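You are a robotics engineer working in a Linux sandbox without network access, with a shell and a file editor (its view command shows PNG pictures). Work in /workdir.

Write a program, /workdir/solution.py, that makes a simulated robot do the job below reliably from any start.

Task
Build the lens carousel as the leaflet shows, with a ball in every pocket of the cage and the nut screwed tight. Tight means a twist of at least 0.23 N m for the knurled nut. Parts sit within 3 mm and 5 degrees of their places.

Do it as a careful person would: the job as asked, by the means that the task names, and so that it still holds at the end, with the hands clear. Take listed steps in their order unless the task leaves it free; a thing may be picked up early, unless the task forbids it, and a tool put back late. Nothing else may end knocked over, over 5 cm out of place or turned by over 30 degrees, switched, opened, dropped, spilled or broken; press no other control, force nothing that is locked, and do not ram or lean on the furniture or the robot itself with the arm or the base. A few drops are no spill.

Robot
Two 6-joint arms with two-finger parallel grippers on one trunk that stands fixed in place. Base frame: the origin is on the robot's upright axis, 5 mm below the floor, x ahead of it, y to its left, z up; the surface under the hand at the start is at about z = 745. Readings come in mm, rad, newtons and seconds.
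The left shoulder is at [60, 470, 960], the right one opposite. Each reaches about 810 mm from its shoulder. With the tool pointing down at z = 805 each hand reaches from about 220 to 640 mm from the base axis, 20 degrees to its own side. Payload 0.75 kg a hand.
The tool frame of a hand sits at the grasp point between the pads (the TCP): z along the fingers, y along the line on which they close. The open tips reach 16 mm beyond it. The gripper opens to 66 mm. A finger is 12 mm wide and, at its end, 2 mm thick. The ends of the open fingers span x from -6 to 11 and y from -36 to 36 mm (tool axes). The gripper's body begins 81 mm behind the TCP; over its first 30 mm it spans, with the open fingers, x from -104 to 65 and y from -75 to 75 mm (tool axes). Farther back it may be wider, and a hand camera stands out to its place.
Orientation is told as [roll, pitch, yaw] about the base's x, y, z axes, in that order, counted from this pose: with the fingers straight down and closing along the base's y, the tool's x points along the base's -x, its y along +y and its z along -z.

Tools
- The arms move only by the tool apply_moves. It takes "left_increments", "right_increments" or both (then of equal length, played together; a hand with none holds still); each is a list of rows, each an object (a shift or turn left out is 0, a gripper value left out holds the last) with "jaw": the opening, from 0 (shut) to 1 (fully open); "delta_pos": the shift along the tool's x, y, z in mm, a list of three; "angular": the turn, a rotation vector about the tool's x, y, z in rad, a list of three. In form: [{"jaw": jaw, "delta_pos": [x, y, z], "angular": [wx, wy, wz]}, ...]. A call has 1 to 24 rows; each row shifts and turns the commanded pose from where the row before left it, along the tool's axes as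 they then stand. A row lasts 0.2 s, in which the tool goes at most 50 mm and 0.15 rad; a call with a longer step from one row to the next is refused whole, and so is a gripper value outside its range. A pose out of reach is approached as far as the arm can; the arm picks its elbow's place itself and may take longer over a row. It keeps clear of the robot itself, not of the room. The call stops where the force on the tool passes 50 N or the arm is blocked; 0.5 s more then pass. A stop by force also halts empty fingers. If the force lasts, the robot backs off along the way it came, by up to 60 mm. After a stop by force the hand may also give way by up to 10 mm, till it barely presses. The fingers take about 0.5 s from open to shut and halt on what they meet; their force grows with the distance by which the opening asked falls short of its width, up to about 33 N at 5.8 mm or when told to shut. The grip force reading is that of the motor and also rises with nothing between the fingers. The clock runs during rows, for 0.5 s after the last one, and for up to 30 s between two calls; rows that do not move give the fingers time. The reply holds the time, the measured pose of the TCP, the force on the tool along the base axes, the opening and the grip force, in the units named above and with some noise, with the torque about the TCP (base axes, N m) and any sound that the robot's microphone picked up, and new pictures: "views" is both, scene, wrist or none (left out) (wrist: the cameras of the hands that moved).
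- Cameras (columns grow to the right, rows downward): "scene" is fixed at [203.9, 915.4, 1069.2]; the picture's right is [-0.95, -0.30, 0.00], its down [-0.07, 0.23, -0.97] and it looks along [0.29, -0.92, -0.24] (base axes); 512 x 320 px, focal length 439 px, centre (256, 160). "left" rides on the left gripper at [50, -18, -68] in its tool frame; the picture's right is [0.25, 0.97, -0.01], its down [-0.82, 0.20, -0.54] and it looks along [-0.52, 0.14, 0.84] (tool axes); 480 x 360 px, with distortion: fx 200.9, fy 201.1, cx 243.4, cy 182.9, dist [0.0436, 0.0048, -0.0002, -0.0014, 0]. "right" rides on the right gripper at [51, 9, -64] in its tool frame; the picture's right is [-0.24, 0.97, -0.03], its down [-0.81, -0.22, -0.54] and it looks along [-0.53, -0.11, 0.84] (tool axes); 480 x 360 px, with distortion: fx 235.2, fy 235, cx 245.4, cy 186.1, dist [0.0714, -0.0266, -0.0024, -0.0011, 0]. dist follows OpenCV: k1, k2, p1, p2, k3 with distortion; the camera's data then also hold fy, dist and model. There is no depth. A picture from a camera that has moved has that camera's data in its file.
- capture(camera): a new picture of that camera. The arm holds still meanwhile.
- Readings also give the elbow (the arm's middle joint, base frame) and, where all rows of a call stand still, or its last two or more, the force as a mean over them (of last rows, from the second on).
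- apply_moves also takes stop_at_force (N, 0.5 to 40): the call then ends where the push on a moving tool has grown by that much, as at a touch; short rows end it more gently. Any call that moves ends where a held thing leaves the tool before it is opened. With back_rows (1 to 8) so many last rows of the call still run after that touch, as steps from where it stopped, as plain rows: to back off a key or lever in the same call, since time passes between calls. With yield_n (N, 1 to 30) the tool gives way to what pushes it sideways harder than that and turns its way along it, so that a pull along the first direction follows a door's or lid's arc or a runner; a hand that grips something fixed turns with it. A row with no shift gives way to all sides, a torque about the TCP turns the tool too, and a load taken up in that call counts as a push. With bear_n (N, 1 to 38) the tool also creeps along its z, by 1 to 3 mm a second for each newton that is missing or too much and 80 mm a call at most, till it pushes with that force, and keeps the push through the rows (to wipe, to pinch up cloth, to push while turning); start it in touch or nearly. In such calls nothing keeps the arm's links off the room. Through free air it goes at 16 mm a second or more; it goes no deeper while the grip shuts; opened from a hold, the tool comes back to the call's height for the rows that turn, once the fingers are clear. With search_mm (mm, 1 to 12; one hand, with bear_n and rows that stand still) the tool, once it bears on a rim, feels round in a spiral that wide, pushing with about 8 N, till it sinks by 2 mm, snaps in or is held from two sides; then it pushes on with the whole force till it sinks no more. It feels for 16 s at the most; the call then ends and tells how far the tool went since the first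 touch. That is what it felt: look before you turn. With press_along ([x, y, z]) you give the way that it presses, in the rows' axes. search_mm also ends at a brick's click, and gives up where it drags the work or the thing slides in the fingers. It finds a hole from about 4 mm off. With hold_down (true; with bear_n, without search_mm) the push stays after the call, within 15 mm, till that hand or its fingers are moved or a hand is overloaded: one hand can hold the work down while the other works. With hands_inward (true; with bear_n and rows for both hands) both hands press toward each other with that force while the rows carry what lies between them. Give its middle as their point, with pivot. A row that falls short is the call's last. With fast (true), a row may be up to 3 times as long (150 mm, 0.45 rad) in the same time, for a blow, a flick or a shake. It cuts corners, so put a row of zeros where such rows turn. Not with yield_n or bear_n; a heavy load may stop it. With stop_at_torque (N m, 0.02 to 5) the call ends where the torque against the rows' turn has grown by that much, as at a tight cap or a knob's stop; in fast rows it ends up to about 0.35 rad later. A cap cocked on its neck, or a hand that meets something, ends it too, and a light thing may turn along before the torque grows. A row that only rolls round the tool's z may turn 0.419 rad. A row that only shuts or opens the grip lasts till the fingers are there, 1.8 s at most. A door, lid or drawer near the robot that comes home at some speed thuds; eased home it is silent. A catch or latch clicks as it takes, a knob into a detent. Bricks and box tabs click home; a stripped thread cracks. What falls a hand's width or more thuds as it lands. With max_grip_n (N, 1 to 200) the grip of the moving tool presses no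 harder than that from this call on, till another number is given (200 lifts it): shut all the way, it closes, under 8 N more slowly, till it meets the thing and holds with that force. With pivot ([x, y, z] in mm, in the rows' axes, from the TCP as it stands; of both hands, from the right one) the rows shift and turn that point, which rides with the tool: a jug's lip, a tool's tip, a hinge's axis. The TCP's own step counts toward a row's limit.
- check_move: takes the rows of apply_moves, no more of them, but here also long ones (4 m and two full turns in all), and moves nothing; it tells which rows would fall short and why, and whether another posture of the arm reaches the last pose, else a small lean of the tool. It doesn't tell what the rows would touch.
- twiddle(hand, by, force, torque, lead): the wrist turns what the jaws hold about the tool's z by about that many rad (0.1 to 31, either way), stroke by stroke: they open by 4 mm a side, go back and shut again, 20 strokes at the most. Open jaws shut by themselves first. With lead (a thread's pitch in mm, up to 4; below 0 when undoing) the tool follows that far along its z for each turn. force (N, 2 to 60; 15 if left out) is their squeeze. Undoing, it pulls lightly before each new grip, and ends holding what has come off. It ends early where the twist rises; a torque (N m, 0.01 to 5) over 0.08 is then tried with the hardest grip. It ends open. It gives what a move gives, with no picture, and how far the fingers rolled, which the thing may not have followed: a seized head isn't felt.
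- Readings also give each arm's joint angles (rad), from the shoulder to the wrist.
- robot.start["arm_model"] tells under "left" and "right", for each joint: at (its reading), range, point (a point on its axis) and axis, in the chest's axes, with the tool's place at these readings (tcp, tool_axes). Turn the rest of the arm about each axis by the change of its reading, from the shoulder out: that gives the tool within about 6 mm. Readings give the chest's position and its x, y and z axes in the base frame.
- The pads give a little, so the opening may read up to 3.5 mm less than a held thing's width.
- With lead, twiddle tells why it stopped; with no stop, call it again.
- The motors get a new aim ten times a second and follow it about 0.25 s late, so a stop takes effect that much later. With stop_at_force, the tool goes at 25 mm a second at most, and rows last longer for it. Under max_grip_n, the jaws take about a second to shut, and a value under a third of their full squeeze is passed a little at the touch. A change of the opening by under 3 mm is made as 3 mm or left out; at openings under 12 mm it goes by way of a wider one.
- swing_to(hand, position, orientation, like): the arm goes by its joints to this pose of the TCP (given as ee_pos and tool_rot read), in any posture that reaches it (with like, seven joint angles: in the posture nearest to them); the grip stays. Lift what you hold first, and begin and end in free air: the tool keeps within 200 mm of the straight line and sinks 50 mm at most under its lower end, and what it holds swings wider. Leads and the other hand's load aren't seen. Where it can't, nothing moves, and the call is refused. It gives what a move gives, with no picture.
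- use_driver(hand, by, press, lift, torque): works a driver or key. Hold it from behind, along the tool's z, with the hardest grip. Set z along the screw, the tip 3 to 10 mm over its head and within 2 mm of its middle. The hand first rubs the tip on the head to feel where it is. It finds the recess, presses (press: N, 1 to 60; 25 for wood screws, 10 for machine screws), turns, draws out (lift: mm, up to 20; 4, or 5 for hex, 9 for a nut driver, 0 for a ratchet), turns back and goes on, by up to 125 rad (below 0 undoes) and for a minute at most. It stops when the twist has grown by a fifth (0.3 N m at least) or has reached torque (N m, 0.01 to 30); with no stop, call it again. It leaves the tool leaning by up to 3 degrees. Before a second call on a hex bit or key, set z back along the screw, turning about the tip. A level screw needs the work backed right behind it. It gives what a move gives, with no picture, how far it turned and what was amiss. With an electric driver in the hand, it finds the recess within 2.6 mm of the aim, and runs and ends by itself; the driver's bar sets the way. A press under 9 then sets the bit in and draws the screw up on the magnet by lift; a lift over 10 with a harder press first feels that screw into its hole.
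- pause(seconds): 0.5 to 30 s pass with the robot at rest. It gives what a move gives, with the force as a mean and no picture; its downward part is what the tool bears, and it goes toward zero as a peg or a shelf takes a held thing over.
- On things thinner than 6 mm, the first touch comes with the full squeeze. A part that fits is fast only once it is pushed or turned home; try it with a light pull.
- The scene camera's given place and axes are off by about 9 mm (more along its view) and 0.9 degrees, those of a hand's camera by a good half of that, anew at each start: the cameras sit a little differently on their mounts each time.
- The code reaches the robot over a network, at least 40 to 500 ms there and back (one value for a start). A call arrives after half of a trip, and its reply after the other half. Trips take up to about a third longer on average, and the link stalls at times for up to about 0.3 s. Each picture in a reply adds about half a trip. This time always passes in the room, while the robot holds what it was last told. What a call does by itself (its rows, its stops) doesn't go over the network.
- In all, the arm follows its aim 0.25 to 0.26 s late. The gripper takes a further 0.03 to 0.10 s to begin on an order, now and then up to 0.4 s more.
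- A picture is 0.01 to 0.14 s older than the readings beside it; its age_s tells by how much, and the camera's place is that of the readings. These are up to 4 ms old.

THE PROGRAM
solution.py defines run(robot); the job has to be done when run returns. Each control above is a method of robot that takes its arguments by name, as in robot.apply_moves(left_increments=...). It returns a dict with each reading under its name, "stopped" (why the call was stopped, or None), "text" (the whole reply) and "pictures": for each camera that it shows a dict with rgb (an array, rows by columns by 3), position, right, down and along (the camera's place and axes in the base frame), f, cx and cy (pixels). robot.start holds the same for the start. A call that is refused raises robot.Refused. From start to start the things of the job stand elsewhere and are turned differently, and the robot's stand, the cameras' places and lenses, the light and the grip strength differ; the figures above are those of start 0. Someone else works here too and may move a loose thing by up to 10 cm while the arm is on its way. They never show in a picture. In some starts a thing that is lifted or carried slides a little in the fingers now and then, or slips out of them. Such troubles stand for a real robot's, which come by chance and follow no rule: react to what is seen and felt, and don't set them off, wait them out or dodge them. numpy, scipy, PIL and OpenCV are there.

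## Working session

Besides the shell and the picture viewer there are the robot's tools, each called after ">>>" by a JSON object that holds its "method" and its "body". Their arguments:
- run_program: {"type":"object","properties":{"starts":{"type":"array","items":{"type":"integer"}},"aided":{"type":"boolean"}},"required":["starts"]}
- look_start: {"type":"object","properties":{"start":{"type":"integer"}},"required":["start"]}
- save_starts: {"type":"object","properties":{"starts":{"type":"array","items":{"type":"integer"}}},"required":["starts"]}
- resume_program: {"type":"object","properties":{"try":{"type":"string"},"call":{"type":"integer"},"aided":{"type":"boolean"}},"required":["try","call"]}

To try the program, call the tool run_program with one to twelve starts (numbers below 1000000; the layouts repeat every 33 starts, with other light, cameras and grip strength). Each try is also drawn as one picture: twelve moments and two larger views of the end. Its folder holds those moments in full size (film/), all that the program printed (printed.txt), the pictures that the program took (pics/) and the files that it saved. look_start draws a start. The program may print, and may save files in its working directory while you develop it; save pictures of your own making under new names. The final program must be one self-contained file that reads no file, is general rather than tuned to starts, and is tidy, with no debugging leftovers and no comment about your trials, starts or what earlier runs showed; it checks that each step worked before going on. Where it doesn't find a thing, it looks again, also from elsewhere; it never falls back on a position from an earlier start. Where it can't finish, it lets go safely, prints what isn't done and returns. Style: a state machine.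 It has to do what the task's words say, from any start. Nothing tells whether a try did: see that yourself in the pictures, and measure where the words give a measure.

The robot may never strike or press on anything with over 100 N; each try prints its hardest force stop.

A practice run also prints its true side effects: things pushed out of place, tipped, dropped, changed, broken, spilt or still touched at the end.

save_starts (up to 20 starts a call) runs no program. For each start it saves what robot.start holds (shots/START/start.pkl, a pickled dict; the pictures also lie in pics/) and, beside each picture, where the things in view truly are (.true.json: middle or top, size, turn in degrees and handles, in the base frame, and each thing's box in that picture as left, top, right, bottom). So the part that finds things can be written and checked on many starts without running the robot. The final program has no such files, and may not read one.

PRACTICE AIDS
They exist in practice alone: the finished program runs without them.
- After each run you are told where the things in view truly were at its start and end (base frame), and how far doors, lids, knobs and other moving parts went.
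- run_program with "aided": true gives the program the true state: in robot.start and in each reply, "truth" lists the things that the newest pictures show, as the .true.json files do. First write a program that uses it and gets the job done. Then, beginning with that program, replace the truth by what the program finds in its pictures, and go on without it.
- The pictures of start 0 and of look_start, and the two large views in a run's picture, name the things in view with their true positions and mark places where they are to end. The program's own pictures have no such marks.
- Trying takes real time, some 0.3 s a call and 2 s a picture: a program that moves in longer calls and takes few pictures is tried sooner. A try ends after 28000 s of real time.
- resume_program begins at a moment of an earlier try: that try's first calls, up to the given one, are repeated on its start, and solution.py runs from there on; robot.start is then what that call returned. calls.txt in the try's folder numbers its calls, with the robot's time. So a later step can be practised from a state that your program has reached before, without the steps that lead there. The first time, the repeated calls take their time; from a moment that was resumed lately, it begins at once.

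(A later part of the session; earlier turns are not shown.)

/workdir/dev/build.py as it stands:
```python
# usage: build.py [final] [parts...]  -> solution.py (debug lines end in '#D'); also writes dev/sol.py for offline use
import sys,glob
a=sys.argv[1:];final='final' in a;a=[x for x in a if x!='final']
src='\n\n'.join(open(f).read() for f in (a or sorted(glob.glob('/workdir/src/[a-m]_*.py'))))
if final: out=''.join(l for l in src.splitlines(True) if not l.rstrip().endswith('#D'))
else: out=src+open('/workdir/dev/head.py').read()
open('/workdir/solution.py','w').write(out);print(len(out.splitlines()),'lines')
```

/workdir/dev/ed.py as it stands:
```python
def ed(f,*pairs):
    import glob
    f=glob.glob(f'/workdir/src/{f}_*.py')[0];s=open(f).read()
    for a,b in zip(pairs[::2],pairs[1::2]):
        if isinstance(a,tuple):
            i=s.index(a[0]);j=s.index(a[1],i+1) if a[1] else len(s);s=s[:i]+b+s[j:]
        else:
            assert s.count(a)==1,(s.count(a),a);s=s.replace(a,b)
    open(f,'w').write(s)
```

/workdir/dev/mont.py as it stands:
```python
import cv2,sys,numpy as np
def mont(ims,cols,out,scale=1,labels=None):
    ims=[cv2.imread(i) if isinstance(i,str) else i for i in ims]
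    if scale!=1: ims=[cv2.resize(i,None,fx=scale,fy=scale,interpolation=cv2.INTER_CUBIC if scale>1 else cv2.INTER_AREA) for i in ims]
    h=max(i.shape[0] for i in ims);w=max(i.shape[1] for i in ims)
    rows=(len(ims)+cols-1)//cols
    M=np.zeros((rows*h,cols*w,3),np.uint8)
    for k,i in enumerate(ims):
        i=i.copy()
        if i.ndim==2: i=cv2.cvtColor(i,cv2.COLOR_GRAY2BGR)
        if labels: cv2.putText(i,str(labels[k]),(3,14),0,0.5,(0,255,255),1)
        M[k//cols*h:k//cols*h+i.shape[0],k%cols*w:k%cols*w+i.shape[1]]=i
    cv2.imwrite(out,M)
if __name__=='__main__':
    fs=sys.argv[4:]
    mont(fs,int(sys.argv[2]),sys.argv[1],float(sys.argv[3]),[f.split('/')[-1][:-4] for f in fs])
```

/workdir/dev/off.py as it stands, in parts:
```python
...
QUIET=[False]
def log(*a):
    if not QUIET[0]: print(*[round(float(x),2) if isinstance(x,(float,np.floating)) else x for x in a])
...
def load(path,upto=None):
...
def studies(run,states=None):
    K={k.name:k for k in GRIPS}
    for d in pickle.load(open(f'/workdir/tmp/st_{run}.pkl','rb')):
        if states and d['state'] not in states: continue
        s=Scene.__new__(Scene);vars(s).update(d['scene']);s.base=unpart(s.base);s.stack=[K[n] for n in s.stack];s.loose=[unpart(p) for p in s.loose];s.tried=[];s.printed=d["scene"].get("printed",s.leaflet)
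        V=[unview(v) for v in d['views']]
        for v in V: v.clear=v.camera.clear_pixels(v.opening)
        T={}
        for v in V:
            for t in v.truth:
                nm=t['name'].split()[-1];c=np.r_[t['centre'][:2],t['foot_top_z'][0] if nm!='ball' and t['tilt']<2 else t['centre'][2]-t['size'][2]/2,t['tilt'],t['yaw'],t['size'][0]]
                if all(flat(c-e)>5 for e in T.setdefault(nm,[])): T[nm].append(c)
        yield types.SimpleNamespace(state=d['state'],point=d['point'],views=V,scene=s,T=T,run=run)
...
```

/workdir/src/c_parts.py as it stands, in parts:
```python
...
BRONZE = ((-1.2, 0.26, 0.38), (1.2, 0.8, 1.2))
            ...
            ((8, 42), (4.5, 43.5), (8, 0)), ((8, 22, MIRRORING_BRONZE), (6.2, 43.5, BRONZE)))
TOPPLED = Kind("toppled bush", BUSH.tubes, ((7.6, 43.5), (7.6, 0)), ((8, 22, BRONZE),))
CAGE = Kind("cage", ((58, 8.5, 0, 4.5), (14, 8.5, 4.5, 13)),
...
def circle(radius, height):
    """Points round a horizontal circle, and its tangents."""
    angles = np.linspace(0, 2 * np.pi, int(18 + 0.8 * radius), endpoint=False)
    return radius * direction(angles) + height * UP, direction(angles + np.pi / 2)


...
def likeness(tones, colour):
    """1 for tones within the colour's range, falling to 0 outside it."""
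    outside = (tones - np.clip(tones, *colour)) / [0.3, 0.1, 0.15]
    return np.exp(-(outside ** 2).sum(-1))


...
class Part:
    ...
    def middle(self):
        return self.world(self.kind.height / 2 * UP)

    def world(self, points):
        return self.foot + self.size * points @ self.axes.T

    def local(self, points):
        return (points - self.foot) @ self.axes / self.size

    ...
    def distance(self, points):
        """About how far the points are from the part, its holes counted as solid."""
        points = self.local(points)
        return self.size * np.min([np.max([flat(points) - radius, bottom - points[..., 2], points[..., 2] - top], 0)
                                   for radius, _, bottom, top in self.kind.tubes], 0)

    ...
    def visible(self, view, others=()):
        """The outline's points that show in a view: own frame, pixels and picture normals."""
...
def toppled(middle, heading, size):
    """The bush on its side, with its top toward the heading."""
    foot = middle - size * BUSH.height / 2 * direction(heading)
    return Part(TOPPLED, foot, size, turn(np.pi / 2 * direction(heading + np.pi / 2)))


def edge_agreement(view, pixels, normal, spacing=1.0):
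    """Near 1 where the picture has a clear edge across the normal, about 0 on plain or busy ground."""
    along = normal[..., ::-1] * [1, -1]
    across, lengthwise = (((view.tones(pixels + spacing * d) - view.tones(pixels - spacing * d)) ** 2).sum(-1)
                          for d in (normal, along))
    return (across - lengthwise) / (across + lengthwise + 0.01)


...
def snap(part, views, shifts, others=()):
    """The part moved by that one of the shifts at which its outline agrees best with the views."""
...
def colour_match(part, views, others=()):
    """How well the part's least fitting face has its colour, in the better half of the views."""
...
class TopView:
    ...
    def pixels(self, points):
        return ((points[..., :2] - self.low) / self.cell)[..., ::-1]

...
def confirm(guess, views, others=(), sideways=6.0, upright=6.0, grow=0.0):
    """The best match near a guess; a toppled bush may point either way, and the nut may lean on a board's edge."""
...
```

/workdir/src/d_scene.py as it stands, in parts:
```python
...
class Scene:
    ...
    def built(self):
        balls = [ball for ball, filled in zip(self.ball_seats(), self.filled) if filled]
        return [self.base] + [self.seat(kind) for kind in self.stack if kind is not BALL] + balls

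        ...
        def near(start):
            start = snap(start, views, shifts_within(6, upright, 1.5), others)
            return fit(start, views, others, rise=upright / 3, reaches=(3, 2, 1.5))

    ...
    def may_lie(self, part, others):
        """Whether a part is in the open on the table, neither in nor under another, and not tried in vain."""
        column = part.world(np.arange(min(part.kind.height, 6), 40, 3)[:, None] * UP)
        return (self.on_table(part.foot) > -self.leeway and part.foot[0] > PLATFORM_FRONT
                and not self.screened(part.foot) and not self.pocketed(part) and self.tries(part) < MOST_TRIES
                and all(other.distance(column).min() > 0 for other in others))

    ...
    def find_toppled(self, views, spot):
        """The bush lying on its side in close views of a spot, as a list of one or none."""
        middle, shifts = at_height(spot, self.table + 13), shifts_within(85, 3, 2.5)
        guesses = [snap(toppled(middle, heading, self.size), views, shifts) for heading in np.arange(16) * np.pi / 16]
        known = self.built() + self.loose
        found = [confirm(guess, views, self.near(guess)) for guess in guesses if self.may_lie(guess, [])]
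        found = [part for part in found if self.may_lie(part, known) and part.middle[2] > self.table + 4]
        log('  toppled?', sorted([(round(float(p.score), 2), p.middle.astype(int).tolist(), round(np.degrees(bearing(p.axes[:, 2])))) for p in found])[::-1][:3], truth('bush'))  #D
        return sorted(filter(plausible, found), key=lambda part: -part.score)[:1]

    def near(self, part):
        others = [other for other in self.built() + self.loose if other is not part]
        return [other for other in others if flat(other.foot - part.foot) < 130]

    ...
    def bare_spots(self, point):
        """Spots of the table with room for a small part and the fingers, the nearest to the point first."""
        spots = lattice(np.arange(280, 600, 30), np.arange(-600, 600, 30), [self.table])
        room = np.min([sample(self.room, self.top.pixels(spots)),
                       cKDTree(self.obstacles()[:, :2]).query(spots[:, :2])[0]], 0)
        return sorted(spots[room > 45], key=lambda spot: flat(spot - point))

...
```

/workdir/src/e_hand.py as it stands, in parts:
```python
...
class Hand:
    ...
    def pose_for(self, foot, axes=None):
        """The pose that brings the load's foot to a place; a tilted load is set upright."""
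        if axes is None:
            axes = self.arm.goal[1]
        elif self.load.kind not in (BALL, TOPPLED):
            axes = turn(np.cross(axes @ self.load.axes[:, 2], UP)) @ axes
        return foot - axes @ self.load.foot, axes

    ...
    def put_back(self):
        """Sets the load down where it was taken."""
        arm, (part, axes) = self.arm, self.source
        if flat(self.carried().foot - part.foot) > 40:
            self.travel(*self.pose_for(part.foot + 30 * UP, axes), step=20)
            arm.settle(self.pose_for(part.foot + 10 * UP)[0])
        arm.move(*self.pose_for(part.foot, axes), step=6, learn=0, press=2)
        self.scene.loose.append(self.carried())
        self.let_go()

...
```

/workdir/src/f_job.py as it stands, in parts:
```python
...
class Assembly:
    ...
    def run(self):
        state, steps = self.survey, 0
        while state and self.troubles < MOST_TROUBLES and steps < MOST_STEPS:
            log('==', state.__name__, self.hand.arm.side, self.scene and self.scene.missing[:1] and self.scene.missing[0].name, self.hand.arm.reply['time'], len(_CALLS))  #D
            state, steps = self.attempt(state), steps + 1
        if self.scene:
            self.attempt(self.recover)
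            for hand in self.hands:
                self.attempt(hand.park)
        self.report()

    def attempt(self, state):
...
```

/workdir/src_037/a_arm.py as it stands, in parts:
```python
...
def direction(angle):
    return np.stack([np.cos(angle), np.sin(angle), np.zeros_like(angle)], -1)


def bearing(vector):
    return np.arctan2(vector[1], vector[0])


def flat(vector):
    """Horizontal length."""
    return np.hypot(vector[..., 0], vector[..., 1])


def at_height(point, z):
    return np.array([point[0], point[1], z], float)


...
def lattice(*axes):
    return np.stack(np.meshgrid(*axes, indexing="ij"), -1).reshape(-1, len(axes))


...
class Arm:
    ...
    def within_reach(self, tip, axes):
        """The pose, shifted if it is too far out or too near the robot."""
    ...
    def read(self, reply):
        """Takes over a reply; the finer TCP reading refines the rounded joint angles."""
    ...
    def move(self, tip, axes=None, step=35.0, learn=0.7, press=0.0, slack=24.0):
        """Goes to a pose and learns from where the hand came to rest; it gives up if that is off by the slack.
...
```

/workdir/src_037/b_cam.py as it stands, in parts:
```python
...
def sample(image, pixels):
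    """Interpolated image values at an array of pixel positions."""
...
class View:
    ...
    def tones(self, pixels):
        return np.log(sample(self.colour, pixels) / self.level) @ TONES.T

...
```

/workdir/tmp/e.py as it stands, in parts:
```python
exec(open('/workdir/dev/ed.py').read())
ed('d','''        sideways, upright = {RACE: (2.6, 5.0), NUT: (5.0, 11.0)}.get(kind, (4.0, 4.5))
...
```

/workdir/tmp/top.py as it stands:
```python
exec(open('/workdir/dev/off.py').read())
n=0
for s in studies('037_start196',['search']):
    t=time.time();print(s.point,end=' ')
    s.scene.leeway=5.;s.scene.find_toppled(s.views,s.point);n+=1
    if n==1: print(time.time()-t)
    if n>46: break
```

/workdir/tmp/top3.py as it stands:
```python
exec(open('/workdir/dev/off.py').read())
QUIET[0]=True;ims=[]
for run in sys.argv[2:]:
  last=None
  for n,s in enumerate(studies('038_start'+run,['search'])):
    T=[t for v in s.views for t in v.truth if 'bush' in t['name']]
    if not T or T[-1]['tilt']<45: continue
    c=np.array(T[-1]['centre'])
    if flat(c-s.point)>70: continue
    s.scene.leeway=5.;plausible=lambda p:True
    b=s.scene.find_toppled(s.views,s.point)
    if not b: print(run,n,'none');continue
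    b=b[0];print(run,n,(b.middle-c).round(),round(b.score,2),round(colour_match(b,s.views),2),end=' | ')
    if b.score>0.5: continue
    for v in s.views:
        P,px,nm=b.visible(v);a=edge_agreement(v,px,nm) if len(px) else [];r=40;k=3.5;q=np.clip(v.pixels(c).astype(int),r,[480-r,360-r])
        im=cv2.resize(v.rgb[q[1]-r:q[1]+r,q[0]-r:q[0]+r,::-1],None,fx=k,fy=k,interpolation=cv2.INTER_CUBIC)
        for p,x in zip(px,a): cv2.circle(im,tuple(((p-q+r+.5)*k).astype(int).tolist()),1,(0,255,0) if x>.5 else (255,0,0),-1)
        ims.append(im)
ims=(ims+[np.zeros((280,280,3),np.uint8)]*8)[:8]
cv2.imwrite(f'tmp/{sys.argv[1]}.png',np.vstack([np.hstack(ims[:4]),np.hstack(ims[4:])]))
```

View /workdir/tmp/m2.png

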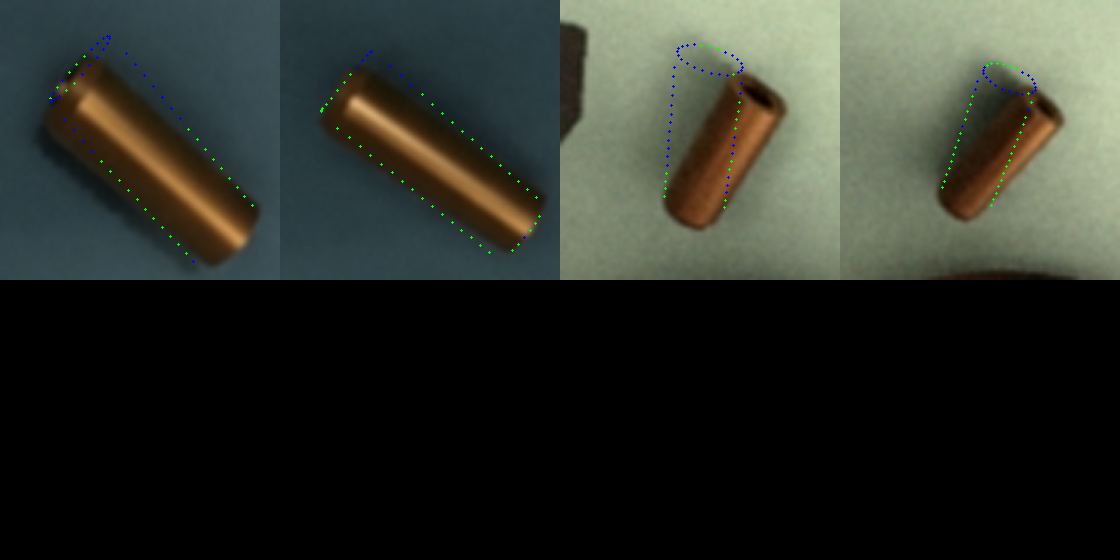

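```bash
cd /workdir && python - <<'E'
exec(open('/workdir/dev/ed.py').read())
ed('c','((7.6, 43.5), (7.6, 0))','((8, 43), (8, 0.5))')
ed('d',
('''        middle, shifts = at_height(spot, self.table + 13)''','''        found = [part for part in found if self.may_lie(part, known) and'''),
'''        spot, known = at_height(spot, self.table), self.built() + self.loose
        shifts = lattice(*[np.arange(-85, 86, 2.0)] * 2, np.arange(8, 32, 4.5))
        bronze = np.sum([likeness(view.tones(view.pixels(spot + shifts)), BRONZE) for view in views], 0) > 0.9
        shifts = shifts[bronze & (np.min([part.distance(spot + shifts) for part in known], 0) > 3)]
        found = []
        for heading in np.arange(16 * shifts.any()) * np.pi / 16:
            guess = snap(toppled(spot, heading, self.size), views, shifts)
            found.append(confirm(guess, views, self.near(guess)))
''',
'np.arange(280, 600, 30)','np.arange(395, 600, 30)')
ed('e','''        arm.move(*self.pose_for(part.foot, axes), step=6, learn=0, press=2)''','''        arm.move(*arm.within_reach(*self.pose_for(part.foot, axes)), step=6, learn=0, press=2)''')
ed('f','''            self.attempt(self.recover)
            for hand''','''            if self.attempt(self.recover) == self.release:
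                self.attempt(self.release)
            for hand''')
E
export OMP_NUM_THREADS=1; time (python tmp/top3.py m2 42 49 58 & python tmp/top3.py m3 34 36 39 45 53; wait); python tmp/top.py | cut -c1-70 | head -20
```

```text
42 0 [ 4.  2. -1.] 0.65 1.0 | 42 1 [4. 2. 1.] 0.6 0.79 | 42 17 [ 5.  2. -1.] 0.58 0.78 | 42 18 [ 5.  2. -3.] 0.7 0.85 | 49 1 [6. 4. 4.] 0.53 1.0 | 49 2 [4. 3. 5.] 0.61 0.7 | 49 3 [54.  8. 27.] 0.28 1.0 | 58 0 [ 2. -3.  3.] 0.64 1.0 | 58 1 [4. 1. 3.] 0.54 0.75 | 58 2 [5. 0. 0.] 0.46 0.62 | 34 0 [-6. -5. -0.] 0.59 1.0 | 34 1 [-4. -3. -2.] 0.53 0.59 | 34 2 [-5. -3. -3.] 0.53 0.62 | 36 0 [-13.  -5.   5.] 0.5 0.8 | 36 7 [-6. -4. -1.] 0.63 0.72 | 36 8 [-6. -4. -1.] 0.63 0.71 | 39 0 [ 2. -8.  1.] 0.67 0.95 | 39 1 [-0. -8.  0.] 0.58 0.72 | 39 2 [  0. -10.  -1.] 0.53 0.59 | 45 0 [ 1. -3. -0.] 0.63 1.0 | 45 1 [ 3. -3. -1.] 0.54 0.72 | 45 2 [ 4. -4. -3.] 0.53 0.69 | 45 3 [ 3. -3. -1.] 0.57 0.69 | 53 0 [ 92.  34. -10.] 0.67 0.35 | 53 1 [ 6.  0. -3.] 0.56 0.73 | 53 2 [ 4.  0. -4.] 0.72 0.87 | [ 388.6 -132.   760.3]   toppled? [(0.6, [357, -124, 766], 161), (0.49
10.318641662597656
[ 278.6 -132.   760.3]   toppled? [(0.56, [353, -127, 768], 151), (0.5
[ 498.6 -132.   760.3]   toppled? [(0.43, [520, -65, 760], 0), (0.38, 
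[ 388.6 -272.   760.3]   toppled? [(0.33, [388, -243, 758], -180), (0.
[388.6   8.  760.3]   toppled? [(0.32, [371, 73, 768], 55), (0.21, [41
[ 278.6 -272.   760.3]   toppled? [(0.36, [370, -245, 761], 0), (0.36,
[ 498.6 -272.   760.3]   toppled? [(0.4, [536, -198, 758], -87), (0.33
[278.6   8.  760.3]   toppled? [(0.34, [344, 8, 757], 1), (0.28, [279,
[498.6   8.  760.3]   toppled? [(0.37, [538, -5, 755], -89), (0.17, [5
[ 608.6 -132.   760.3]   toppled? [(0.3, [525, -61, 758], -10), (0.28,
[ 608.6 -272.   760.3]   toppled? [(0.29, [540, -198, 757], -82), (0.2
[608.6   8.  760.3]   toppled? [(0.32, [608, 75, 773], -36), (0.31, [6
[ 388.6 -412.   760.3]   toppled? [] 
[388.6 148.  760.3]   toppled? [(0.46, [365, 87, 778], -125), (0.38, [
[ 278.6 -412.   760.3]   toppled? [] 
[278.6 148.  760.3]   toppled? [(0.52, [323, 58, 772], 13), (0.48, [31
[ 498.6 -412.   760.3]   toppled? [] 
[498.6 148.  760.3]   toppled? [] 
[ 388.6 -132.   759.9]   toppled? [(0.59, [357, -124, 766], 161), (0.5
real	0m39.723s
user	1m10.735s
sys	0m0.228s
```

```bash
cd /workdir && cat > tmp/top4.py <<'E'
exec(open('/workdir/dev/off.py').read())
QUIET[0]=True;ims=[]
for run,k in (('49',3),('58',2),('53',0),('36',0)):
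    s=list(studies('038_start'+run,['search']))[k]
    c=np.array([t for v in s.views for t in v.truth if 'bush' in t['name']][-1]['centre']);print(s.point,s.scene.table,[t['centre'] for v in s.views for t in v.truth if 'bush' in t['name']])
    B=[confirm(toppled(c,h,s.scene.size),s.views,(),12,6) for h in np.arange(16)*np.pi/16]
    b=max(B,key=lambda p:p.score);print(run,[round(float(p.score),2) for p in B],b.middle-c,s.scene.may_lie(b,s.scene.built()+s.scene.loose))
    for v in s.views:
        P,px,nm=b.visible(v);a=edge_agreement(v,px,nm) if len(px) else [];r=40;k=3.5;q=np.clip(v.pixels(c).astype(int),r,[480-r,360-r])
        im=cv2.resize(v.rgb[q[1]-r:q[1]+r,q[0]-r:q[0]+r,::-1],None,fx=k,fy=k,interpolation=cv2.INTER_CUBIC)
        for p,x in zip(px,a): cv2.circle(im,tuple(((p-q+r+.5)*k).astype(int).tolist()),1,(0,255,0) if x>.5 else (255,0,0),-1)
        ims.append(im)
cv2.imwrite(f'tmp/m2.png',np.vstack([np.hstack(ims[:4]),np.hstack(ims[4:])]))
E
OMP_NUM_THREADS=1 python tmp/top4.py
```

```text
[392.8  96.7 756. ] 747.0046426977754 [[404.0, 73.0, 749.0], [404.0, 73.0, 749.0]]Traceback (most recent call last):
  File "/workdir/tmp/top4.py", line 7, in <module>
    b=max(B,key=lambda p:p.score);print(run,[round(float(p.score),2) for p in B],b.middle-c,s.scene.may_lie(b,s.scene.built()+s.scene.loose))
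                                                                                            ~~~~~~~~~~~~~~~^^^^^^^^^^^^^^^^^^^^^^^^^^^^^^^^^
  File "/workdir/src/d_scene.py", line 182, in may_lie
    return (self.on_table(part.foot) > -self.leeway and part.foot[0] > PLATFORM_FRONT
                                        ^^^^^^^^^^^
AttributeError: 'Scene' object has no attribute 'leeway'
```

View /workdir/tmp/m2.png

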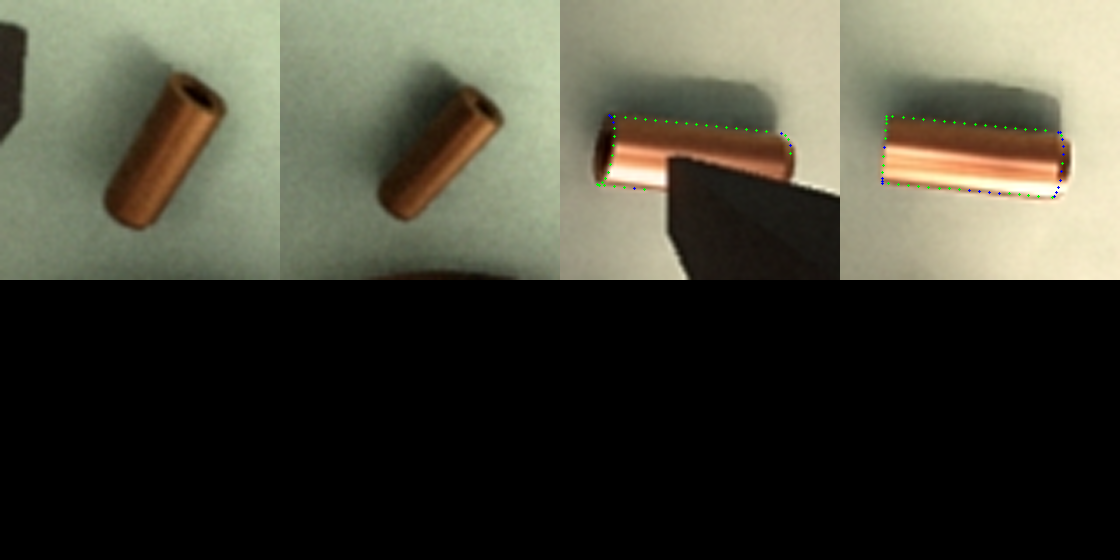

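```bash
cd /workdir && python - <<'E'
exec(open('/workdir/dev/ed.py').read())
ed('c','((8, 43), (8, 0.5))','((8, 43.5), (8, 0))')
ed('d','np.arange(8, 32, 4.5)','np.arange(4, 32, 4.5)',' and part.middle[2] > self.table + 4','')
E
sed -i 's/s.tried=\[\];/s.tried=[];s.leeway=5.;/' dev/off.py
cat > tmp/top5.py <<'E'
exec(open('/workdir/dev/off.py').read())
QUIET[0]=True;R=[]
_c=confirm
for run in sys.argv[2:]:
  for n,s in enumerate(studies(run,['search'])):
    if n>17: break
    T=[t for v in s.views for t in v.truth if 'bush' in t['name'] and t['tilt']>45]
    c=np.array(T[-1]['centre']) if T else np.array([355,-121,764.]) if '196' in run else np.zeros(3)
    F=[]
    def confirm(*a): F.append(_c(*a));return F[-1]
    s.scene.find_toppled(s.views,s.point)
    for b in F:
        if b.score<0.3 or not s.scene.may_lie(b,s.scene.built()+s.scene.loose): continue
        ring=circle(8,22)[0];sh=[];E=[[],[],[]];tn=[]
        for v in s.views:
            px=v.pixels(b.world(ring));ok=(sample(v.clear,px)>0)&(ring@direction(bearing(b.local(v.eye)))>5)
            if ok.sum()>3: t=v.tones(px[ok]);sh.append(np.ptp(t[:,0]));tn.append(np.median(t,0))
            P,px,nm=b.visible(v)
            if len(P):
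                a=edge_agreement(v,px,nm);E[0]+=list(a[P[:,2]<1]);E[1]+=list(a[P[:,2]>43]);E[2]+=list(a[(P[:,2]>1)&(P[:,2]<43)])
        R.append((run,n,flat(b.middle-c)<14,b.score,colour_match(b,s.views),np.mean(sh or 0),*[np.mean(e or 0) for e in E],sum(map(len,E)),*np.mean(tn or [[0,0,0]],0),flat(c-s.point)))
pickle.dump(R,open(f'tmp/{sys.argv[1]}.pkl','wb'))
E
export OMP_NUM_THREADS=1; time (python tmp/top5.py r1 038_start{42,49,58,34} & python tmp/top5.py r2 037_start196 038_start{36,39,45,53}; wait)
python - <<'E'
import pickle,numpy as np
R=sum((pickle.load(open(f'/workdir/tmp/r{i}.pkl','rb')) for i in (1,2)),[])
for true in (True,False):
    print('TRUE' if true else 'FALSE','score colour sheen foot top sides n bright red yellow dist')
    best={}
    for r in R:
        if r[2]==true and (r[:2] not in best or r[3]>best[r[:2]][3]): best[r[:2]]=r
    for r in sorted(best.values(),key=lambda r:r[3]*(1 if true else -1))[:22 if true else 16]: print(r[0][-3:],r[1],' '.join(f'{x:.2f}'.rstrip('0') for x in r[3:]))
E
```

```text
TRUE score colour sheen foot top sides n bright red yellow dist
t36 6 0.53 0.78 1.06 0.17 0.86 0.87 138. -0.58 0.6 1.31 89.36
t36 0 0.54 0.81 0.99 0.14 0.82 0.89 137. -0.48 0.57 1.25 13.42
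t39 2 0.56 0.59 0.93 0.57 0.62 0.94 138. -0.29 0.37 0.65 32.31
t34 1 0.56 0.59 0.46 0.5 0.72 0.93 126. -0.7 0.33 0.7 28.52
t58 1 0.56 0.74 1.13 0.64 0.34 0.94 138. -0.19 0.48 0.62 30.71
t45 2 0.56 0.77 1. 0.67 0.39 0.92 105. -0.62 0.53 1. 27.88
t34 0 0.57 1. 0.91 0.35 0.52 0.84 125. -0.41 0.36 0.84 32.43
t58 2 0.58 0.71 1.13 0.69 0.51 0.81 119. -0.1 0.41 0.56 40.24
t45 1 0.58 0.68 1.25 0.56 0.72 0.86 128. -0.62 0.4 0.74 30.24
t34 2 0.59 0.62 0.8 0.64 0.69 0.93 114. -0.6 0.34 0.81 37.68
t49 1 0.59 1. 0.86 0.59 0.48 0.68 133. -0.59 0.45 0.65 26.76
t45 3 0.6 0.67 0.93 0.79 0.31 0.97 103. -0.58 0.48 1.03 12.3
t39 1 0.6 0.74 0.88 0.49 0.75 0.89 138. -0.35 0.34 0.54 22.85
t53 1 0.6 0.75 1.12 0.53 0.45 0.96 128. -0.16 0.45 0.8 32.65
t49 3 0.61 0.63 0.79 0.59 0.86 0.92 138. -0.77 0.39 0.6 26.2
196 1 0.62 0.99 0.6 0.71 0.39 0.83 125. -0.66 0.7 1.19 77.21
t42 17 0.63 0.78 0.91 0.77 0.39 0.94 125. -0.27 0.46 0.91 37.58
t39 0 0.63 0.95 1.18 0.52 0.53 0.89 110. -0.29 0.38 0.66 41.36
t42 2 0.63 0.8 0.88 0.81 0.31 0.93 118. -0.19 0.49 0.92 84.07
t42 1 0.64 0.78 0.89 0.75 0.46 0.93 124. -0.29 0.47 0.91 37.58
t49 2 0.65 0.7 1.11 0.67 0.76 0.94 126. -0.41 0.35 0.61 22.63
t45 0 0.65 1. 0.91 0.54 0.45 0.88 138. -0.1 0.51 0.82 29.06
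FALSE score colour sheen foot top sides n bright red yellow dist
196 6 0.57 0.61 0.24 0.24 0.16 0.17 107. -0.03 0.29 0.53 208.34
196 15 0.44 1. 0.06 0.14 0.09 0.83 98. -0.16 0.68 0.75 279.67
t49 13 0.42 0.98 0.73 -0.16 -0.06 0.88 71. 0.1 0.27 0.61 239.01
t36 6 0.4 0.86 0.08 0.02 0.6 0.54 127. 0.06 0.21 0.55 89.36
196 10 0.4 0.99 0.05 0.14 0.18 0.55 123. 0.3 0.27 0.5 295.11
t49 8 0.38 0.94 0.13 0.26 0.14 0.62 138. 0.19 0.24 0.58 167.97
t36 0 0.38 0.82 0.09 0.22 0.54 0.46 122. 0.21 0.2 0.5 13.42
196 11 0.38 0.88 0.03 -0.08 0.55 0.49 85. 0.11 0.26 0.5 284.51
196 13 0.38 1. 0.11 -0.09 0. 0.63 44. -0.47 0.71 0.66 271.11
196 7 0.38 0.88 0.04 0.06 0.65 0.43 138. 0.13 0.26 0.45 149.96
196 2 0.37 1. 1.04 -0.09 0.55 0.51 108. 0.09 0.27 0.5 143.99
t49 5 0.37 1. 0.07 0.52 0.3 0.28 138. -0.28 0.62 0.69 101.61
196 5 0.36 1. 0.06 0.06 0.45 0.51 138. 0.21 0.27 0.48 169.22
t49 10 0.36 0.95 0.42 -0.07 -0.17 0.84 122. -0.02 0.26 0.59 152.61
t49 6 0.36 0.78 0.48 -0.15 -0.13 0.9 109. -0.01 0.25 0.61 116.84
196 8 0.35 0.9 0.07 0.52 0.19 0.45 131. -0.02 0.29 0.52 193.03
real	2m9.925s
user	4m13.022s
sys	0m0.441s
```

```bash
cd /workdir && python - <<'E'
exec(open('/workdir/dev/ed.py').read())
ed('d',
('''        found = []
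        for heading in np.arange(16''','''        log('  toppled?\''''),
'''        if not len(shifts):
            return []
        guesses = [snap(toppled(spot, heading, self.size), views, shifts) for heading in np.arange(16) * np.pi / 16]
        found = [part for part in (confirm(guess, views) for guess in guesses) if self.may_lie(part, known)]
''')
E
sed -n '/def find_toppled/,/def near/p' src/d_scene.py; export OMP_NUM_THREADS=1; (python tmp/top3.py m2 42 49 58 & python tmp/top3.py m3 34 36 39 45 53; wait); echo; python dev/build.py final && python dev/lint.py; python dev/build.py; rm -f tmp/st_037_start196.pkl; df -h /workdir | tail -1
```

```text
    def find_toppled(self, views, spot):
        """The bush lying on its side in close views of a spot, as a list of one or none."""
        spot, known = at_height(spot, self.table), self.built() + self.loose
        shifts = lattice(*[np.arange(-85, 86, 2.0)] * 2, np.arange(4, 32, 4.5))
        bronze = np.sum([likeness(view.tones(view.pixels(spot + shifts)), BRONZE) for view in views], 0) > 0.9
        shifts = shifts[bronze & (np.min([part.distance(spot + shifts) for part in known], 0) > 3)]
        if not len(shifts):
            return []
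        guesses = [snap(toppled(spot, heading, self.size), views, shifts) for heading in np.arange(16) * np.pi / 16]
        found = [part for part in (confirm(guess, views) for guess in guesses) if self.may_lie(part, known)]
        log('  toppled?', sorted([(round(float(p.score), 2), p.middle.astype(int).tolist(), round(np.degrees(bearing(p.axes[:, 2])))) for p in found])[::-1][:3], truth('bush'))  #D
        return sorted(filter(plausible, found), key=lambda part: -part.score)[:1]

    def near(self, part):
42 0 [4. 3. 0.] 0.72 1.0 | 42 1 [ 5.  2. -2.] 0.64 0.78 | 42 17 [ 5.  2. -2.] 0.63 0.78 | 42 18 [ 6.  2. -4.] 0.73 0.87 | 49 1 [5. 4. 6.] 0.59 1.0 | 49 2 [5. 4. 4.] 0.65 0.7 | 49 3 [5. 2. 1.] 0.61 0.63 | 58 0 [ 4. -1. -0.] 0.7 1.0 | 58 1 [4. 1. 2.] 0.56 0.74 | 58 2 [5. 1. 1.] 0.58 0.71 | 34 0 [-5. -3. -1.] 0.57 1.0 | 34 1 [-4. -3. -3.] 0.56 0.59 | 34 2 [-4. -2. -3.] 0.59 0.62 | 36 0 [-12.  -4.   2.] 0.54 0.81 | 36 7 [-6. -4. -2.] 0.67 0.75 | 36 8 [-6. -3. -2.] 0.66 0.72 | 39 0 [ 3. -7.  0.] 0.63 0.95 | 39 1 [ 0. -8. -1.] 0.6 0.74 | 39 2 [ 1. -9. -1.] 0.56 0.59 | 45 0 [ 1. -3. -2.] 0.65 1.0 | 45 1 [ 3. -3. -2.] 0.58 0.68 | 45 2 [ 3. -3. -3.] 0.56 0.77 | 45 3 [ 3. -4. -1.] 0.6 0.67 | 53 0 [ 6.  1. -5.] 0.74 1.0 | 53 1 [ 6.  1. -5.] 0.6 0.75 | 53 2 [ 4.  1. -5.] 0.74 0.86 | 
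2032 lines
undefined set()
2089 lines
/dev/vda        252G   28G   54G  34% /
```

>>> {"method": "run_program", "body": {"starts": [196,141,142,143,144,145,146,147,148,149]}}

```text
start 196: the program ran to its end; ended at 912 s after 719 calls; force stops 0; side effects: none; picture: runs/039_start196/film.png
truly, at the start (base frame, mm): spindle base middle [432.0, 135.0, 789.0], turned -70.0 degrees; grooved race middle [477.0, -40.0, 768.0], turned -110.0 degrees; bronze bush middle [388.0, -129.0, 778.0], turned 52.0 degrees; ball cage middle [517.0, -260.0, 762.0], turned 105.0 degrees; steel ball middle [334.0, 420.0, 765.0], turned 0.0 degrees; steel ball middle [338.0, 310.0, 765.0], turned -65.0 degrees; steel ball middle [342.0, 502.0, 765.0], turned 0.0 degrees; steel ball middle [292.0, 459.0, 771.0], turned 112.0 degrees; steel ball middle [288.0, 331.0, 769.0], turned -93.0 degrees; steel ball middle [292.0, 291.0, 765.0], turned 94.0 degrees; steel ball middle [383.0, 311.0, 765.0], turned 1.0 degrees; steel ball middle [551.0, 295.0, 756.0], turned -27.0 degrees; steel ball middle [417.0, 307.0, 765.0], turned -109.0 degrees; thrust disc middle [348.0, -47.0, 763.0], turned 173.0 degrees; acacia platter middle [424.0, 418.0, 769.0], turned -168.0 degrees; brass washer middle [378.0, -214.0, 765.0], turned -108.0 degrees
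truly, at the end (base frame, mm): spindle base middle [308.0, 122.0, 789.0], turned -74.0 degrees; grooved race middle [308.0, 121.0, 768.0], turned -69.0 degrees; ball cage middle [308.0, 121.0, 777.0], turned 145.0 degrees; acacia platter middle [308.0, 122.0, 799.0], turned 149.0 degrees; brass washer middle [308.0, 121.0, 814.0], turned -128.0 degrees; knurled nut middle [308.0, 122.0, 823.0], turned -78.0 degrees; platter board middle [399.0, 398.0, 757.0], turned -93.0 degrees
The carousel is built and the nut is tight.

start 141: the program ran to its end; ended at 946 s after 744 calls; force stops 0; side effects: none; picture: runs/039_start141/film.png
truly, at the start (base frame, mm): spindle base middle [515.0, 72.0, 790.0], turned -80.0 degrees; grooved race middle [559.0, -153.0, 768.0], turned 85.0 degrees; bronze bush middle [353.0, -200.0, 779.0], turned 69.0 degrees; ball cage middle [427.0, -116.0, 763.0], turned -112.0 degrees; steel ball middle [334.0, 421.0, 765.0], turned -90.0 degrees; steel ball middle [357.0, 405.0, 765.0], turned 68.0 degrees; steel ball middle [345.0, 324.0, 765.0], turned -68.0 degrees; steel ball middle [341.0, 258.0, 771.0], turned -27.0 degrees; steel ball middle [598.0, 248.0, 765.0], turned 133.0 degrees; steel ball middle [563.0, 255.0, 765.0], turned -23.0 degrees; steel ball middle [475.0, 210.0, 765.0], turned 107.0 degrees; steel ball middle [624.0, 318.0, 755.0], turned 157.0 degrees; steel ball middle [593.0, 376.0, 765.0], turned -22.0 degrees; thrust disc middle [570.0, -344.0, 762.0], turned 6.0 degrees; acacia platter middle [480.0, 359.0, 770.0], turned -40.0 degrees; brass washer middle [407.0, -300.0, 765.0], turned -120.0 degrees
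truly, at the end (base frame, mm): spindle base middle [451.0, 73.0, 790.0], turned -67.0 degrees; grooved race middle [451.0, 72.0, 768.0], turned 93.0 degrees; ball cage middle [451.0, 73.0, 778.0], turned -95.0 degrees; acacia platter middle [451.0, 73.0, 801.0], turned -80.0 degrees; brass washer middle [450.0, 72.0, 818.0], turned -124.0 degrees; knurled nut middle [451.0, 73.0, 828.0], turned 28.0 degrees; platter board middle [455.0, 336.0, 756.0], turned -88.0 degrees; bearing board middle [476.0, -205.0, 759.0], turned -105.0 degrees
The carousel is built and the nut is tight.

start 142: the program ran to its end; ended at 1070 s after 747 calls; force stops 0; side effects: none; picture: runs/039_start142/film.png
truly, at the start (base frame, mm): spindle base middle [433.0, 92.0, 779.0], turned -85.0 degrees; grooved race middle [484.0, -109.0, 756.0], turned 91.0 degrees; bronze bush middle [296.0, -315.0, 767.0], turned -61.0 degrees; ball cage middle [549.0, -293.0, 752.0], turned 27.0 degrees; steel ball middle [304.0, 450.0, 758.0], turned -92.0 degrees; steel ball middle [287.0, 393.0, 753.0], turned 30.0 degrees; steel ball middle [312.0, 232.0, 753.0], turned -159.0 degrees; steel ball middle [331.0, 305.0, 753.0], turned -98.0 degrees; steel ball middle [548.0, 228.0, 753.0], turned -12.0 degrees; steel ball middle [379.0, 242.0, 753.0], turned 176.0 degrees; steel ball middle [319.0, 346.0, 753.0], turned 46.0 degrees; steel ball middle [487.0, 245.0, 753.0], turned -28.0 degrees; thrust disc middle [343.0, -119.0, 751.0], turned 40.0 degrees; acacia platter middle [441.0, 356.0, 758.0], turned -70.0 degrees; brass washer middle [382.0, -298.0, 754.0], turned 97.0 degrees; knurled nut middle [344.0, -249.0, 753.0], turned -71.0 degrees
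truly, at the end (base frame, mm): spindle base middle [371.0, 61.0, 779.0], turned -91.0 degrees; grooved race middle [370.0, 62.0, 756.0], turned 143.0 degrees; ball cage middle [371.0, 62.0, 766.0], turned 59.0 degrees; acacia platter middle [371.0, 60.0, 789.0], turned -116.0 degrees; brass washer middle [372.0, 61.0, 806.0], turned 104.0 degrees; knurled nut middle [371.0, 61.0, 815.0], turned 10.0 degrees; platter board middle [413.0, 335.0, 744.0], turned -92.0 degrees; bearing board middle [417.0, -188.0, 747.0], turned -87.0 degrees
The carousel is built and the nut is tight.

start 143: the program ran to its end; ended at 1066 s after 805 calls; force stops 0; side effects: none; picture: runs/039_start143/film.png
truly, at the start (base frame, mm): spindle base middle [480.0, 181.0, 777.0], turned -103.0 degrees; grooved race middle [571.0, -16.0, 757.0], turned -108.0 degrees; bronze bush middle [381.0, -169.0, 767.0], turned 59.0 degrees; ball cage middle [541.0, -142.0, 752.0], turned -174.0 degrees; steel ball middle [315.0, 554.0, 758.0], turned -85.0 degrees; steel ball middle [319.0, 511.0, 758.0], turned -85.0 degrees; steel ball middle [587.0, 337.0, 745.0], turned -100.0 degrees; steel ball middle [396.0, 586.0, 754.0], turned 125.0 degrees; steel ball middle [460.0, 368.0, 754.0], turned -72.0 degrees; steel ball middle [345.0, 334.0, 754.0], turned 14.0 degrees; steel ball middle [428.0, 360.0, 759.0], turned 47.0 degrees; steel ball middle [524.0, 361.0, 759.0], turned 80.0 degrees; steel ball middle [578.0, 408.0, 745.0], turned -54.0 degrees; thrust disc middle [445.0, 15.0, 752.0], turned 74.0 degrees; acacia platter middle [450.0, 485.0, 758.0], turned -29.0 degrees; brass washer middle [435.0, -152.0, 754.0], turned -92.0 degrees
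truly, at the end (base frame, mm): spindle base middle [352.0, 175.0, 777.0], turned -98.0 degrees; grooved race middle [352.0, 175.0, 757.0], turned -75.0 degrees; ball cage middle [352.0, 175.0, 766.0], turned -120.0 degrees; acacia platter middle [352.0, 175.0, 787.0], turned -79.0 degrees; brass washer middle [353.0, 175.0, 802.0], turned -99.0 degrees; knurled nut middle [352.0, 175.0, 811.0], turned -101.0 degrees; platter board middle [430.0, 461.0, 746.0], turned -84.0 degrees
The carousel is built and the nut is tight.

start 144: the program ran to its end; ended at 1059 s after 704 calls; force stops 0; side effects: none; picture: runs/039_start144/film.png
truly, at the start (base frame, mm): spindle base middle [485.0, 40.0, 788.0], turned -163.0 degrees; grooved race middle [557.0, -165.0, 766.0], turned -60.0 degrees; bronze bush middle [445.0, -284.0, 777.0], turned -130.0 degrees; ball cage middle [684.0, -296.0, 758.0], turned 45.0 degrees; steel ball middle [256.0, 390.0, 767.0], turned -77.0 degrees; steel ball middle [537.0, 227.0, 763.0], turned 29.0 degrees; steel ball middle [276.0, 299.0, 767.0], turned -77.0 degrees; steel ball middle [385.0, 193.0, 763.0], turned -3.0 degrees; steel ball middle [266.0, 344.0, 767.0], turned -178.0 degrees; steel ball middle [521.0, 337.0, 763.0], turned 42.0 degrees; steel ball middle [527.0, 278.0, 763.0], turned 122.0 degrees; steel ball middle [431.0, 202.0, 763.0], turned -174.0 degrees; steel ball middle [500.0, 195.0, 763.0], turned 20.0 degrees; thrust disc middle [426.0, -191.0, 760.0], turned -165.0 degrees; acacia platter middle [409.0, 335.0, 767.0], turned 64.0 degrees; brass washer middle [490.0, -359.0, 763.0], turned -95.0 degrees
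truly, at the end (base frame, mm): spindle base middle [401.0, 45.0, 788.0], turned -165.0 degrees; grooved race middle [401.0, 45.0, 766.0], turned 7.0 degrees; ball cage middle [401.0, 46.0, 775.0], turned 82.0 degrees; acacia platter middle [402.0, 45.0, 798.0], turned 32.0 degrees; brass washer middle [401.0, 45.0, 814.0], turned -127.0 degrees; knurled nut middle [401.0, 45.0, 824.0], turned -50.0 degrees; platter board middle [389.0, 308.0, 754.0], turned -77.0 degrees; bearing board middle [506.0, -247.0, 757.0], turned -78.0 degrees
The carousel is built and the nut is tight.

start 145: the program ran to its end; ended at 960 s after 754 calls; force stops 0; side effects: none; picture: runs/039_start145/film.png
truly, at the start (base frame, mm): spindle base middle [436.0, 65.0, 791.0], turned -95.0 degrees; grooved race middle [482.0, -136.0, 768.0], turned -103.0 degrees; bronze bush middle [303.0, -331.0, 779.0], turned -5.0 degrees; ball cage middle [520.0, -347.0, 763.0], turned -58.0 degrees; steel ball middle [313.0, 425.0, 765.0], turned 74.0 degrees; steel ball middle [309.0, 372.0, 765.0], turned -112.0 degrees; steel ball middle [470.0, 242.0, 765.0], turned 98.0 degrees; steel ball middle [335.0, 460.0, 765.0], turned -149.0 degrees; steel ball middle [274.0, 277.0, 765.0], turned 74.0 degrees; steel ball middle [424.0, 266.0, 765.0], turned -30.0 degrees; steel ball middle [370.0, 223.0, 765.0], turned -123.0 degrees; steel ball middle [302.0, 224.0, 765.0], turned -19.0 degrees; steel ball middle [509.0, 232.0, 765.0], turned -16.0 degrees; thrust disc middle [335.0, -121.0, 762.0], turned 32.0 degrees; acacia platter middle [527.0, 412.0, 770.0], turned -83.0 degrees; brass washer middle [350.0, -309.0, 765.0], turned 105.0 degrees
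truly, at the end (base frame, mm): spindle base middle [433.0, 69.0, 791.0], turned -94.0 degrees; grooved race middle [433.0, 69.0, 768.0], turned -125.0 degrees; ball cage middle [434.0, 69.0, 778.0], turned 5.0 degrees; acacia platter middle [434.0, 69.0, 802.0], turned -119.0 degrees; brass washer middle [434.0, 69.0, 819.0], turned 89.0 degrees; knurled nut middle [433.0, 69.0, 829.0], turned -92.0 degrees; platter board middle [409.0, 329.0, 756.0], turned -91.0 degrees; bearing board middle [397.0, -199.0, 759.0], turned -96.0 degrees
The carousel is built and the nut is tight.

start 146: the program ran to its end; ended at 1118 s after 701 calls; force stops 0; side effects: none; picture: runs/039_start146/film.png
truly, at the start (base frame, mm): spindle base middle [476.0, -14.0, 784.0], turned -100.0 degrees; grooved race middle [517.0, -196.0, 761.0], turned -75.0 degrees; bronze bush middle [375.0, -341.0, 773.0], turned -40.0 degrees; ball cage middle [533.0, -344.0, 757.0], turned 11.0 degrees; steel ball middle [399.0, 355.0, 758.0], turned 148.0 degrees; steel ball middle [544.0, 121.0, 758.0], turned 79.0 degrees; steel ball middle [390.0, 297.0, 758.0], turned 179.0 degrees; steel ball middle [619.0, 242.0, 758.0], turned 94.0 degrees; steel ball middle [421.0, 160.0, 758.0], turned 11.0 degrees; steel ball middle [573.0, 187.0, 758.0], turned 100.0 degrees; steel ball middle [413.0, 403.0, 758.0], turned -23.0 degrees; steel ball middle [477.0, 152.0, 758.0], turned 11.0 degrees; steel ball middle [351.0, 149.0, 758.0], turned -177.0 degrees; thrust disc middle [374.0, -209.0, 756.0], turned -38.0 degrees; acacia platter middle [508.0, 283.0, 763.0], turned 163.0 degrees; brass washer middle [421.0, -392.0, 759.0], turned 109.0 degrees
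truly, at the end (base frame, mm): spindle base middle [397.0, -35.0, 784.0], turned -111.0 degrees; grooved race middle [397.0, -36.0, 761.0], turned -92.0 degrees; bronze bush middle [397.0, -35.0, 788.0], turned -9.0 degrees; acacia platter middle [398.0, -36.0, 796.0], turned 126.0 degrees; brass washer middle [398.0, -35.0, 812.0], turned 144.0 degrees; knurled nut middle [397.0, -35.0, 823.0], turned -66.0 degrees; bearing board middle [452.0, -277.0, 752.0], turned -85.0 degrees; platter board middle [480.0, 261.0, 749.0], turned -92.0 degrees
The carousel is built and the nut is tight.

start 147: the program ran to its end; ended at 1180 s after 690 calls; force stops 0; side effects: none; picture: runs/039_start147/film.png
truly, at the start (base frame, mm): spindle base middle [459.0, 95.0, 775.0], turned -81.0 degrees; grooved race middle [511.0, -96.0, 753.0], turned 67.0 degrees; bronze bush middle [425.0, -201.0, 764.0], turned 131.0 degrees; ball cage middle [508.0, -234.0, 748.0], turned 62.0 degrees; steel ball middle [336.0, 262.0, 750.0], turned -12.0 degrees; steel ball middle [365.0, 433.0, 750.0], turned 172.0 degrees; steel ball middle [331.0, 420.0, 750.0], turned 80.0 degrees; steel ball middle [478.0, 273.0, 750.0], turned 77.0 degrees; steel ball middle [339.0, 307.0, 754.0], turned -94.0 degrees; steel ball middle [569.0, 289.0, 750.0], turned -180.0 degrees; steel ball middle [585.0, 362.0, 750.0], turned 2.0 degrees; steel ball middle [486.0, 243.0, 750.0], turned -15.0 degrees; steel ball middle [594.0, 394.0, 750.0], turned 166.0 degrees; thrust disc middle [373.0, -87.0, 747.0], turned -143.0 degrees; acacia platter middle [485.0, 398.0, 754.0], turned 53.0 degrees; brass washer middle [397.0, -267.0, 750.0], turned 95.0 degrees
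truly, at the end (base frame, mm): spindle base middle [352.0, 79.0, 775.0], turned -48.0 degrees; grooved race middle [353.0, 78.0, 753.0], turned 56.0 degrees; ball cage middle [353.0, 79.0, 762.0], turned 95.0 degrees; acacia platter middle [353.0, 80.0, 786.0], turned 7.0 degrees; brass washer middle [352.0, 80.0, 802.0], turned 127.0 degrees; knurled nut middle [352.0, 79.0, 811.0], turned -110.0 degrees; platter board middle [456.0, 378.0, 741.0], turned -94.0 degrees; bearing board middle [440.0, -163.0, 744.0], turned -91.0 degrees
The carousel is built and the nut is tight.

start 148: the program ran to its end; ended at 1030 s after 799 calls; force stops 0; side effects: none; picture: runs/039_start148/film.png
truly, at the start (base frame, mm): spindle base middle [522.0, 19.0, 782.0], turned -83.0 degrees; grooved race middle [526.0, -190.0, 761.0], turned -84.0 degrees; bronze bush middle [368.0, -320.0, 771.0], turned 112.0 degrees; ball cage middle [585.0, -336.0, 756.0], turned -100.0 degrees; steel ball middle [347.0, 390.0, 758.0], turned 91.0 degrees; steel ball middle [358.0, 338.0, 758.0], turned 155.0 degrees; steel ball middle [363.0, 278.0, 758.0], turned -55.0 degrees; steel ball middle [347.0, 244.0, 762.0], turned -86.0 degrees; steel ball middle [355.0, 184.0, 758.0], turned -111.0 degrees; steel ball middle [395.0, 165.0, 762.0], turned -86.0 degrees; steel ball middle [552.0, 194.0, 758.0], turned -84.0 degrees; steel ball middle [587.0, 226.0, 758.0], turned 66.0 degrees; steel ball middle [343.0, 133.0, 749.0], turned -85.0 degrees; thrust disc middle [390.0, -186.0, 756.0], turned -149.0 degrees; acacia platter middle [476.0, 304.0, 763.0], turned -40.0 degrees; brass washer middle [416.0, -357.0, 758.0], turned 75.0 degrees
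truly, at the end (base frame, mm): spindle base middle [396.0, 38.0, 782.0], turned -135.0 degrees; grooved race middle [397.0, 38.0, 761.0], turned -145.0 degrees; acacia platter middle [396.0, 38.0, 792.0], turned -122.0 degrees; brass washer middle [396.0, 38.0, 808.0], turned 64.0 degrees; knurled nut middle [396.0, 38.0, 817.0], turned 44.0 degrees; platter board middle [450.0, 282.0, 750.0], turned -86.0 degrees; bearing board middle [457.0, -255.0, 753.0], turned -90.0 degrees
The carousel is built and the nut is tight.

start 149: the program ran to its end; ended at 1093 s after 744 calls; force stops 0; side effects: none; picture: runs/039_start149/film.png
truly, at the start (base frame, mm): spindle base middle [398.0, 46.0, 778.0], turned -74.0 degrees; grooved race middle [465.0, -137.0, 757.0], turned -88.0 degrees; bronze bush middle [293.0, -321.0, 767.0], turned -16.0 degrees; ball cage middle [468.0, -274.0, 752.0], turned 49.0 degrees; steel ball middle [239.0, 444.0, 754.0], turned -146.0 degrees; steel ball middle [383.0, 453.0, 754.0], turned 164.0 degrees; steel ball middle [277.0, 341.0, 754.0], turned -96.0 degrees; steel ball middle [256.0, 302.0, 758.0], turned -91.0 degrees; steel ball middle [258.0, 212.0, 754.0], turned -115.0 degrees; steel ball middle [483.0, 198.0, 754.0], turned 8.0 degrees; steel ball middle [403.0, 157.0, 745.0], turned 29.0 degrees; steel ball middle [388.0, 210.0, 754.0], turned 134.0 degrees; steel ball middle [492.0, 309.0, 754.0], turned 6.0 degrees; thrust disc middle [339.0, -136.0, 752.0], turned 111.0 degrees; acacia platter middle [388.0, 349.0, 758.0], turned 60.0 degrees; brass washer middle [363.0, -306.0, 754.0], turned -85.0 degrees
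truly, at the end (base frame, mm): spindle base middle [398.0, 49.0, 778.0], turned -74.0 degrees; grooved race middle [398.0, 49.0, 757.0], turned -31.0 degrees; acacia platter middle [398.0, 49.0, 788.0], turned 20.0 degrees; brass washer middle [397.0, 48.0, 803.0], turned -116.0 degrees; knurled nut middle [398.0, 49.0, 812.0], turned -158.0 degrees; platter board middle [359.0, 333.0, 746.0], turned -92.0 degrees; bearing board middle [402.0, -205.0, 749.0], turned -91.0 degrees
The carousel is built and the nut is tight.
```

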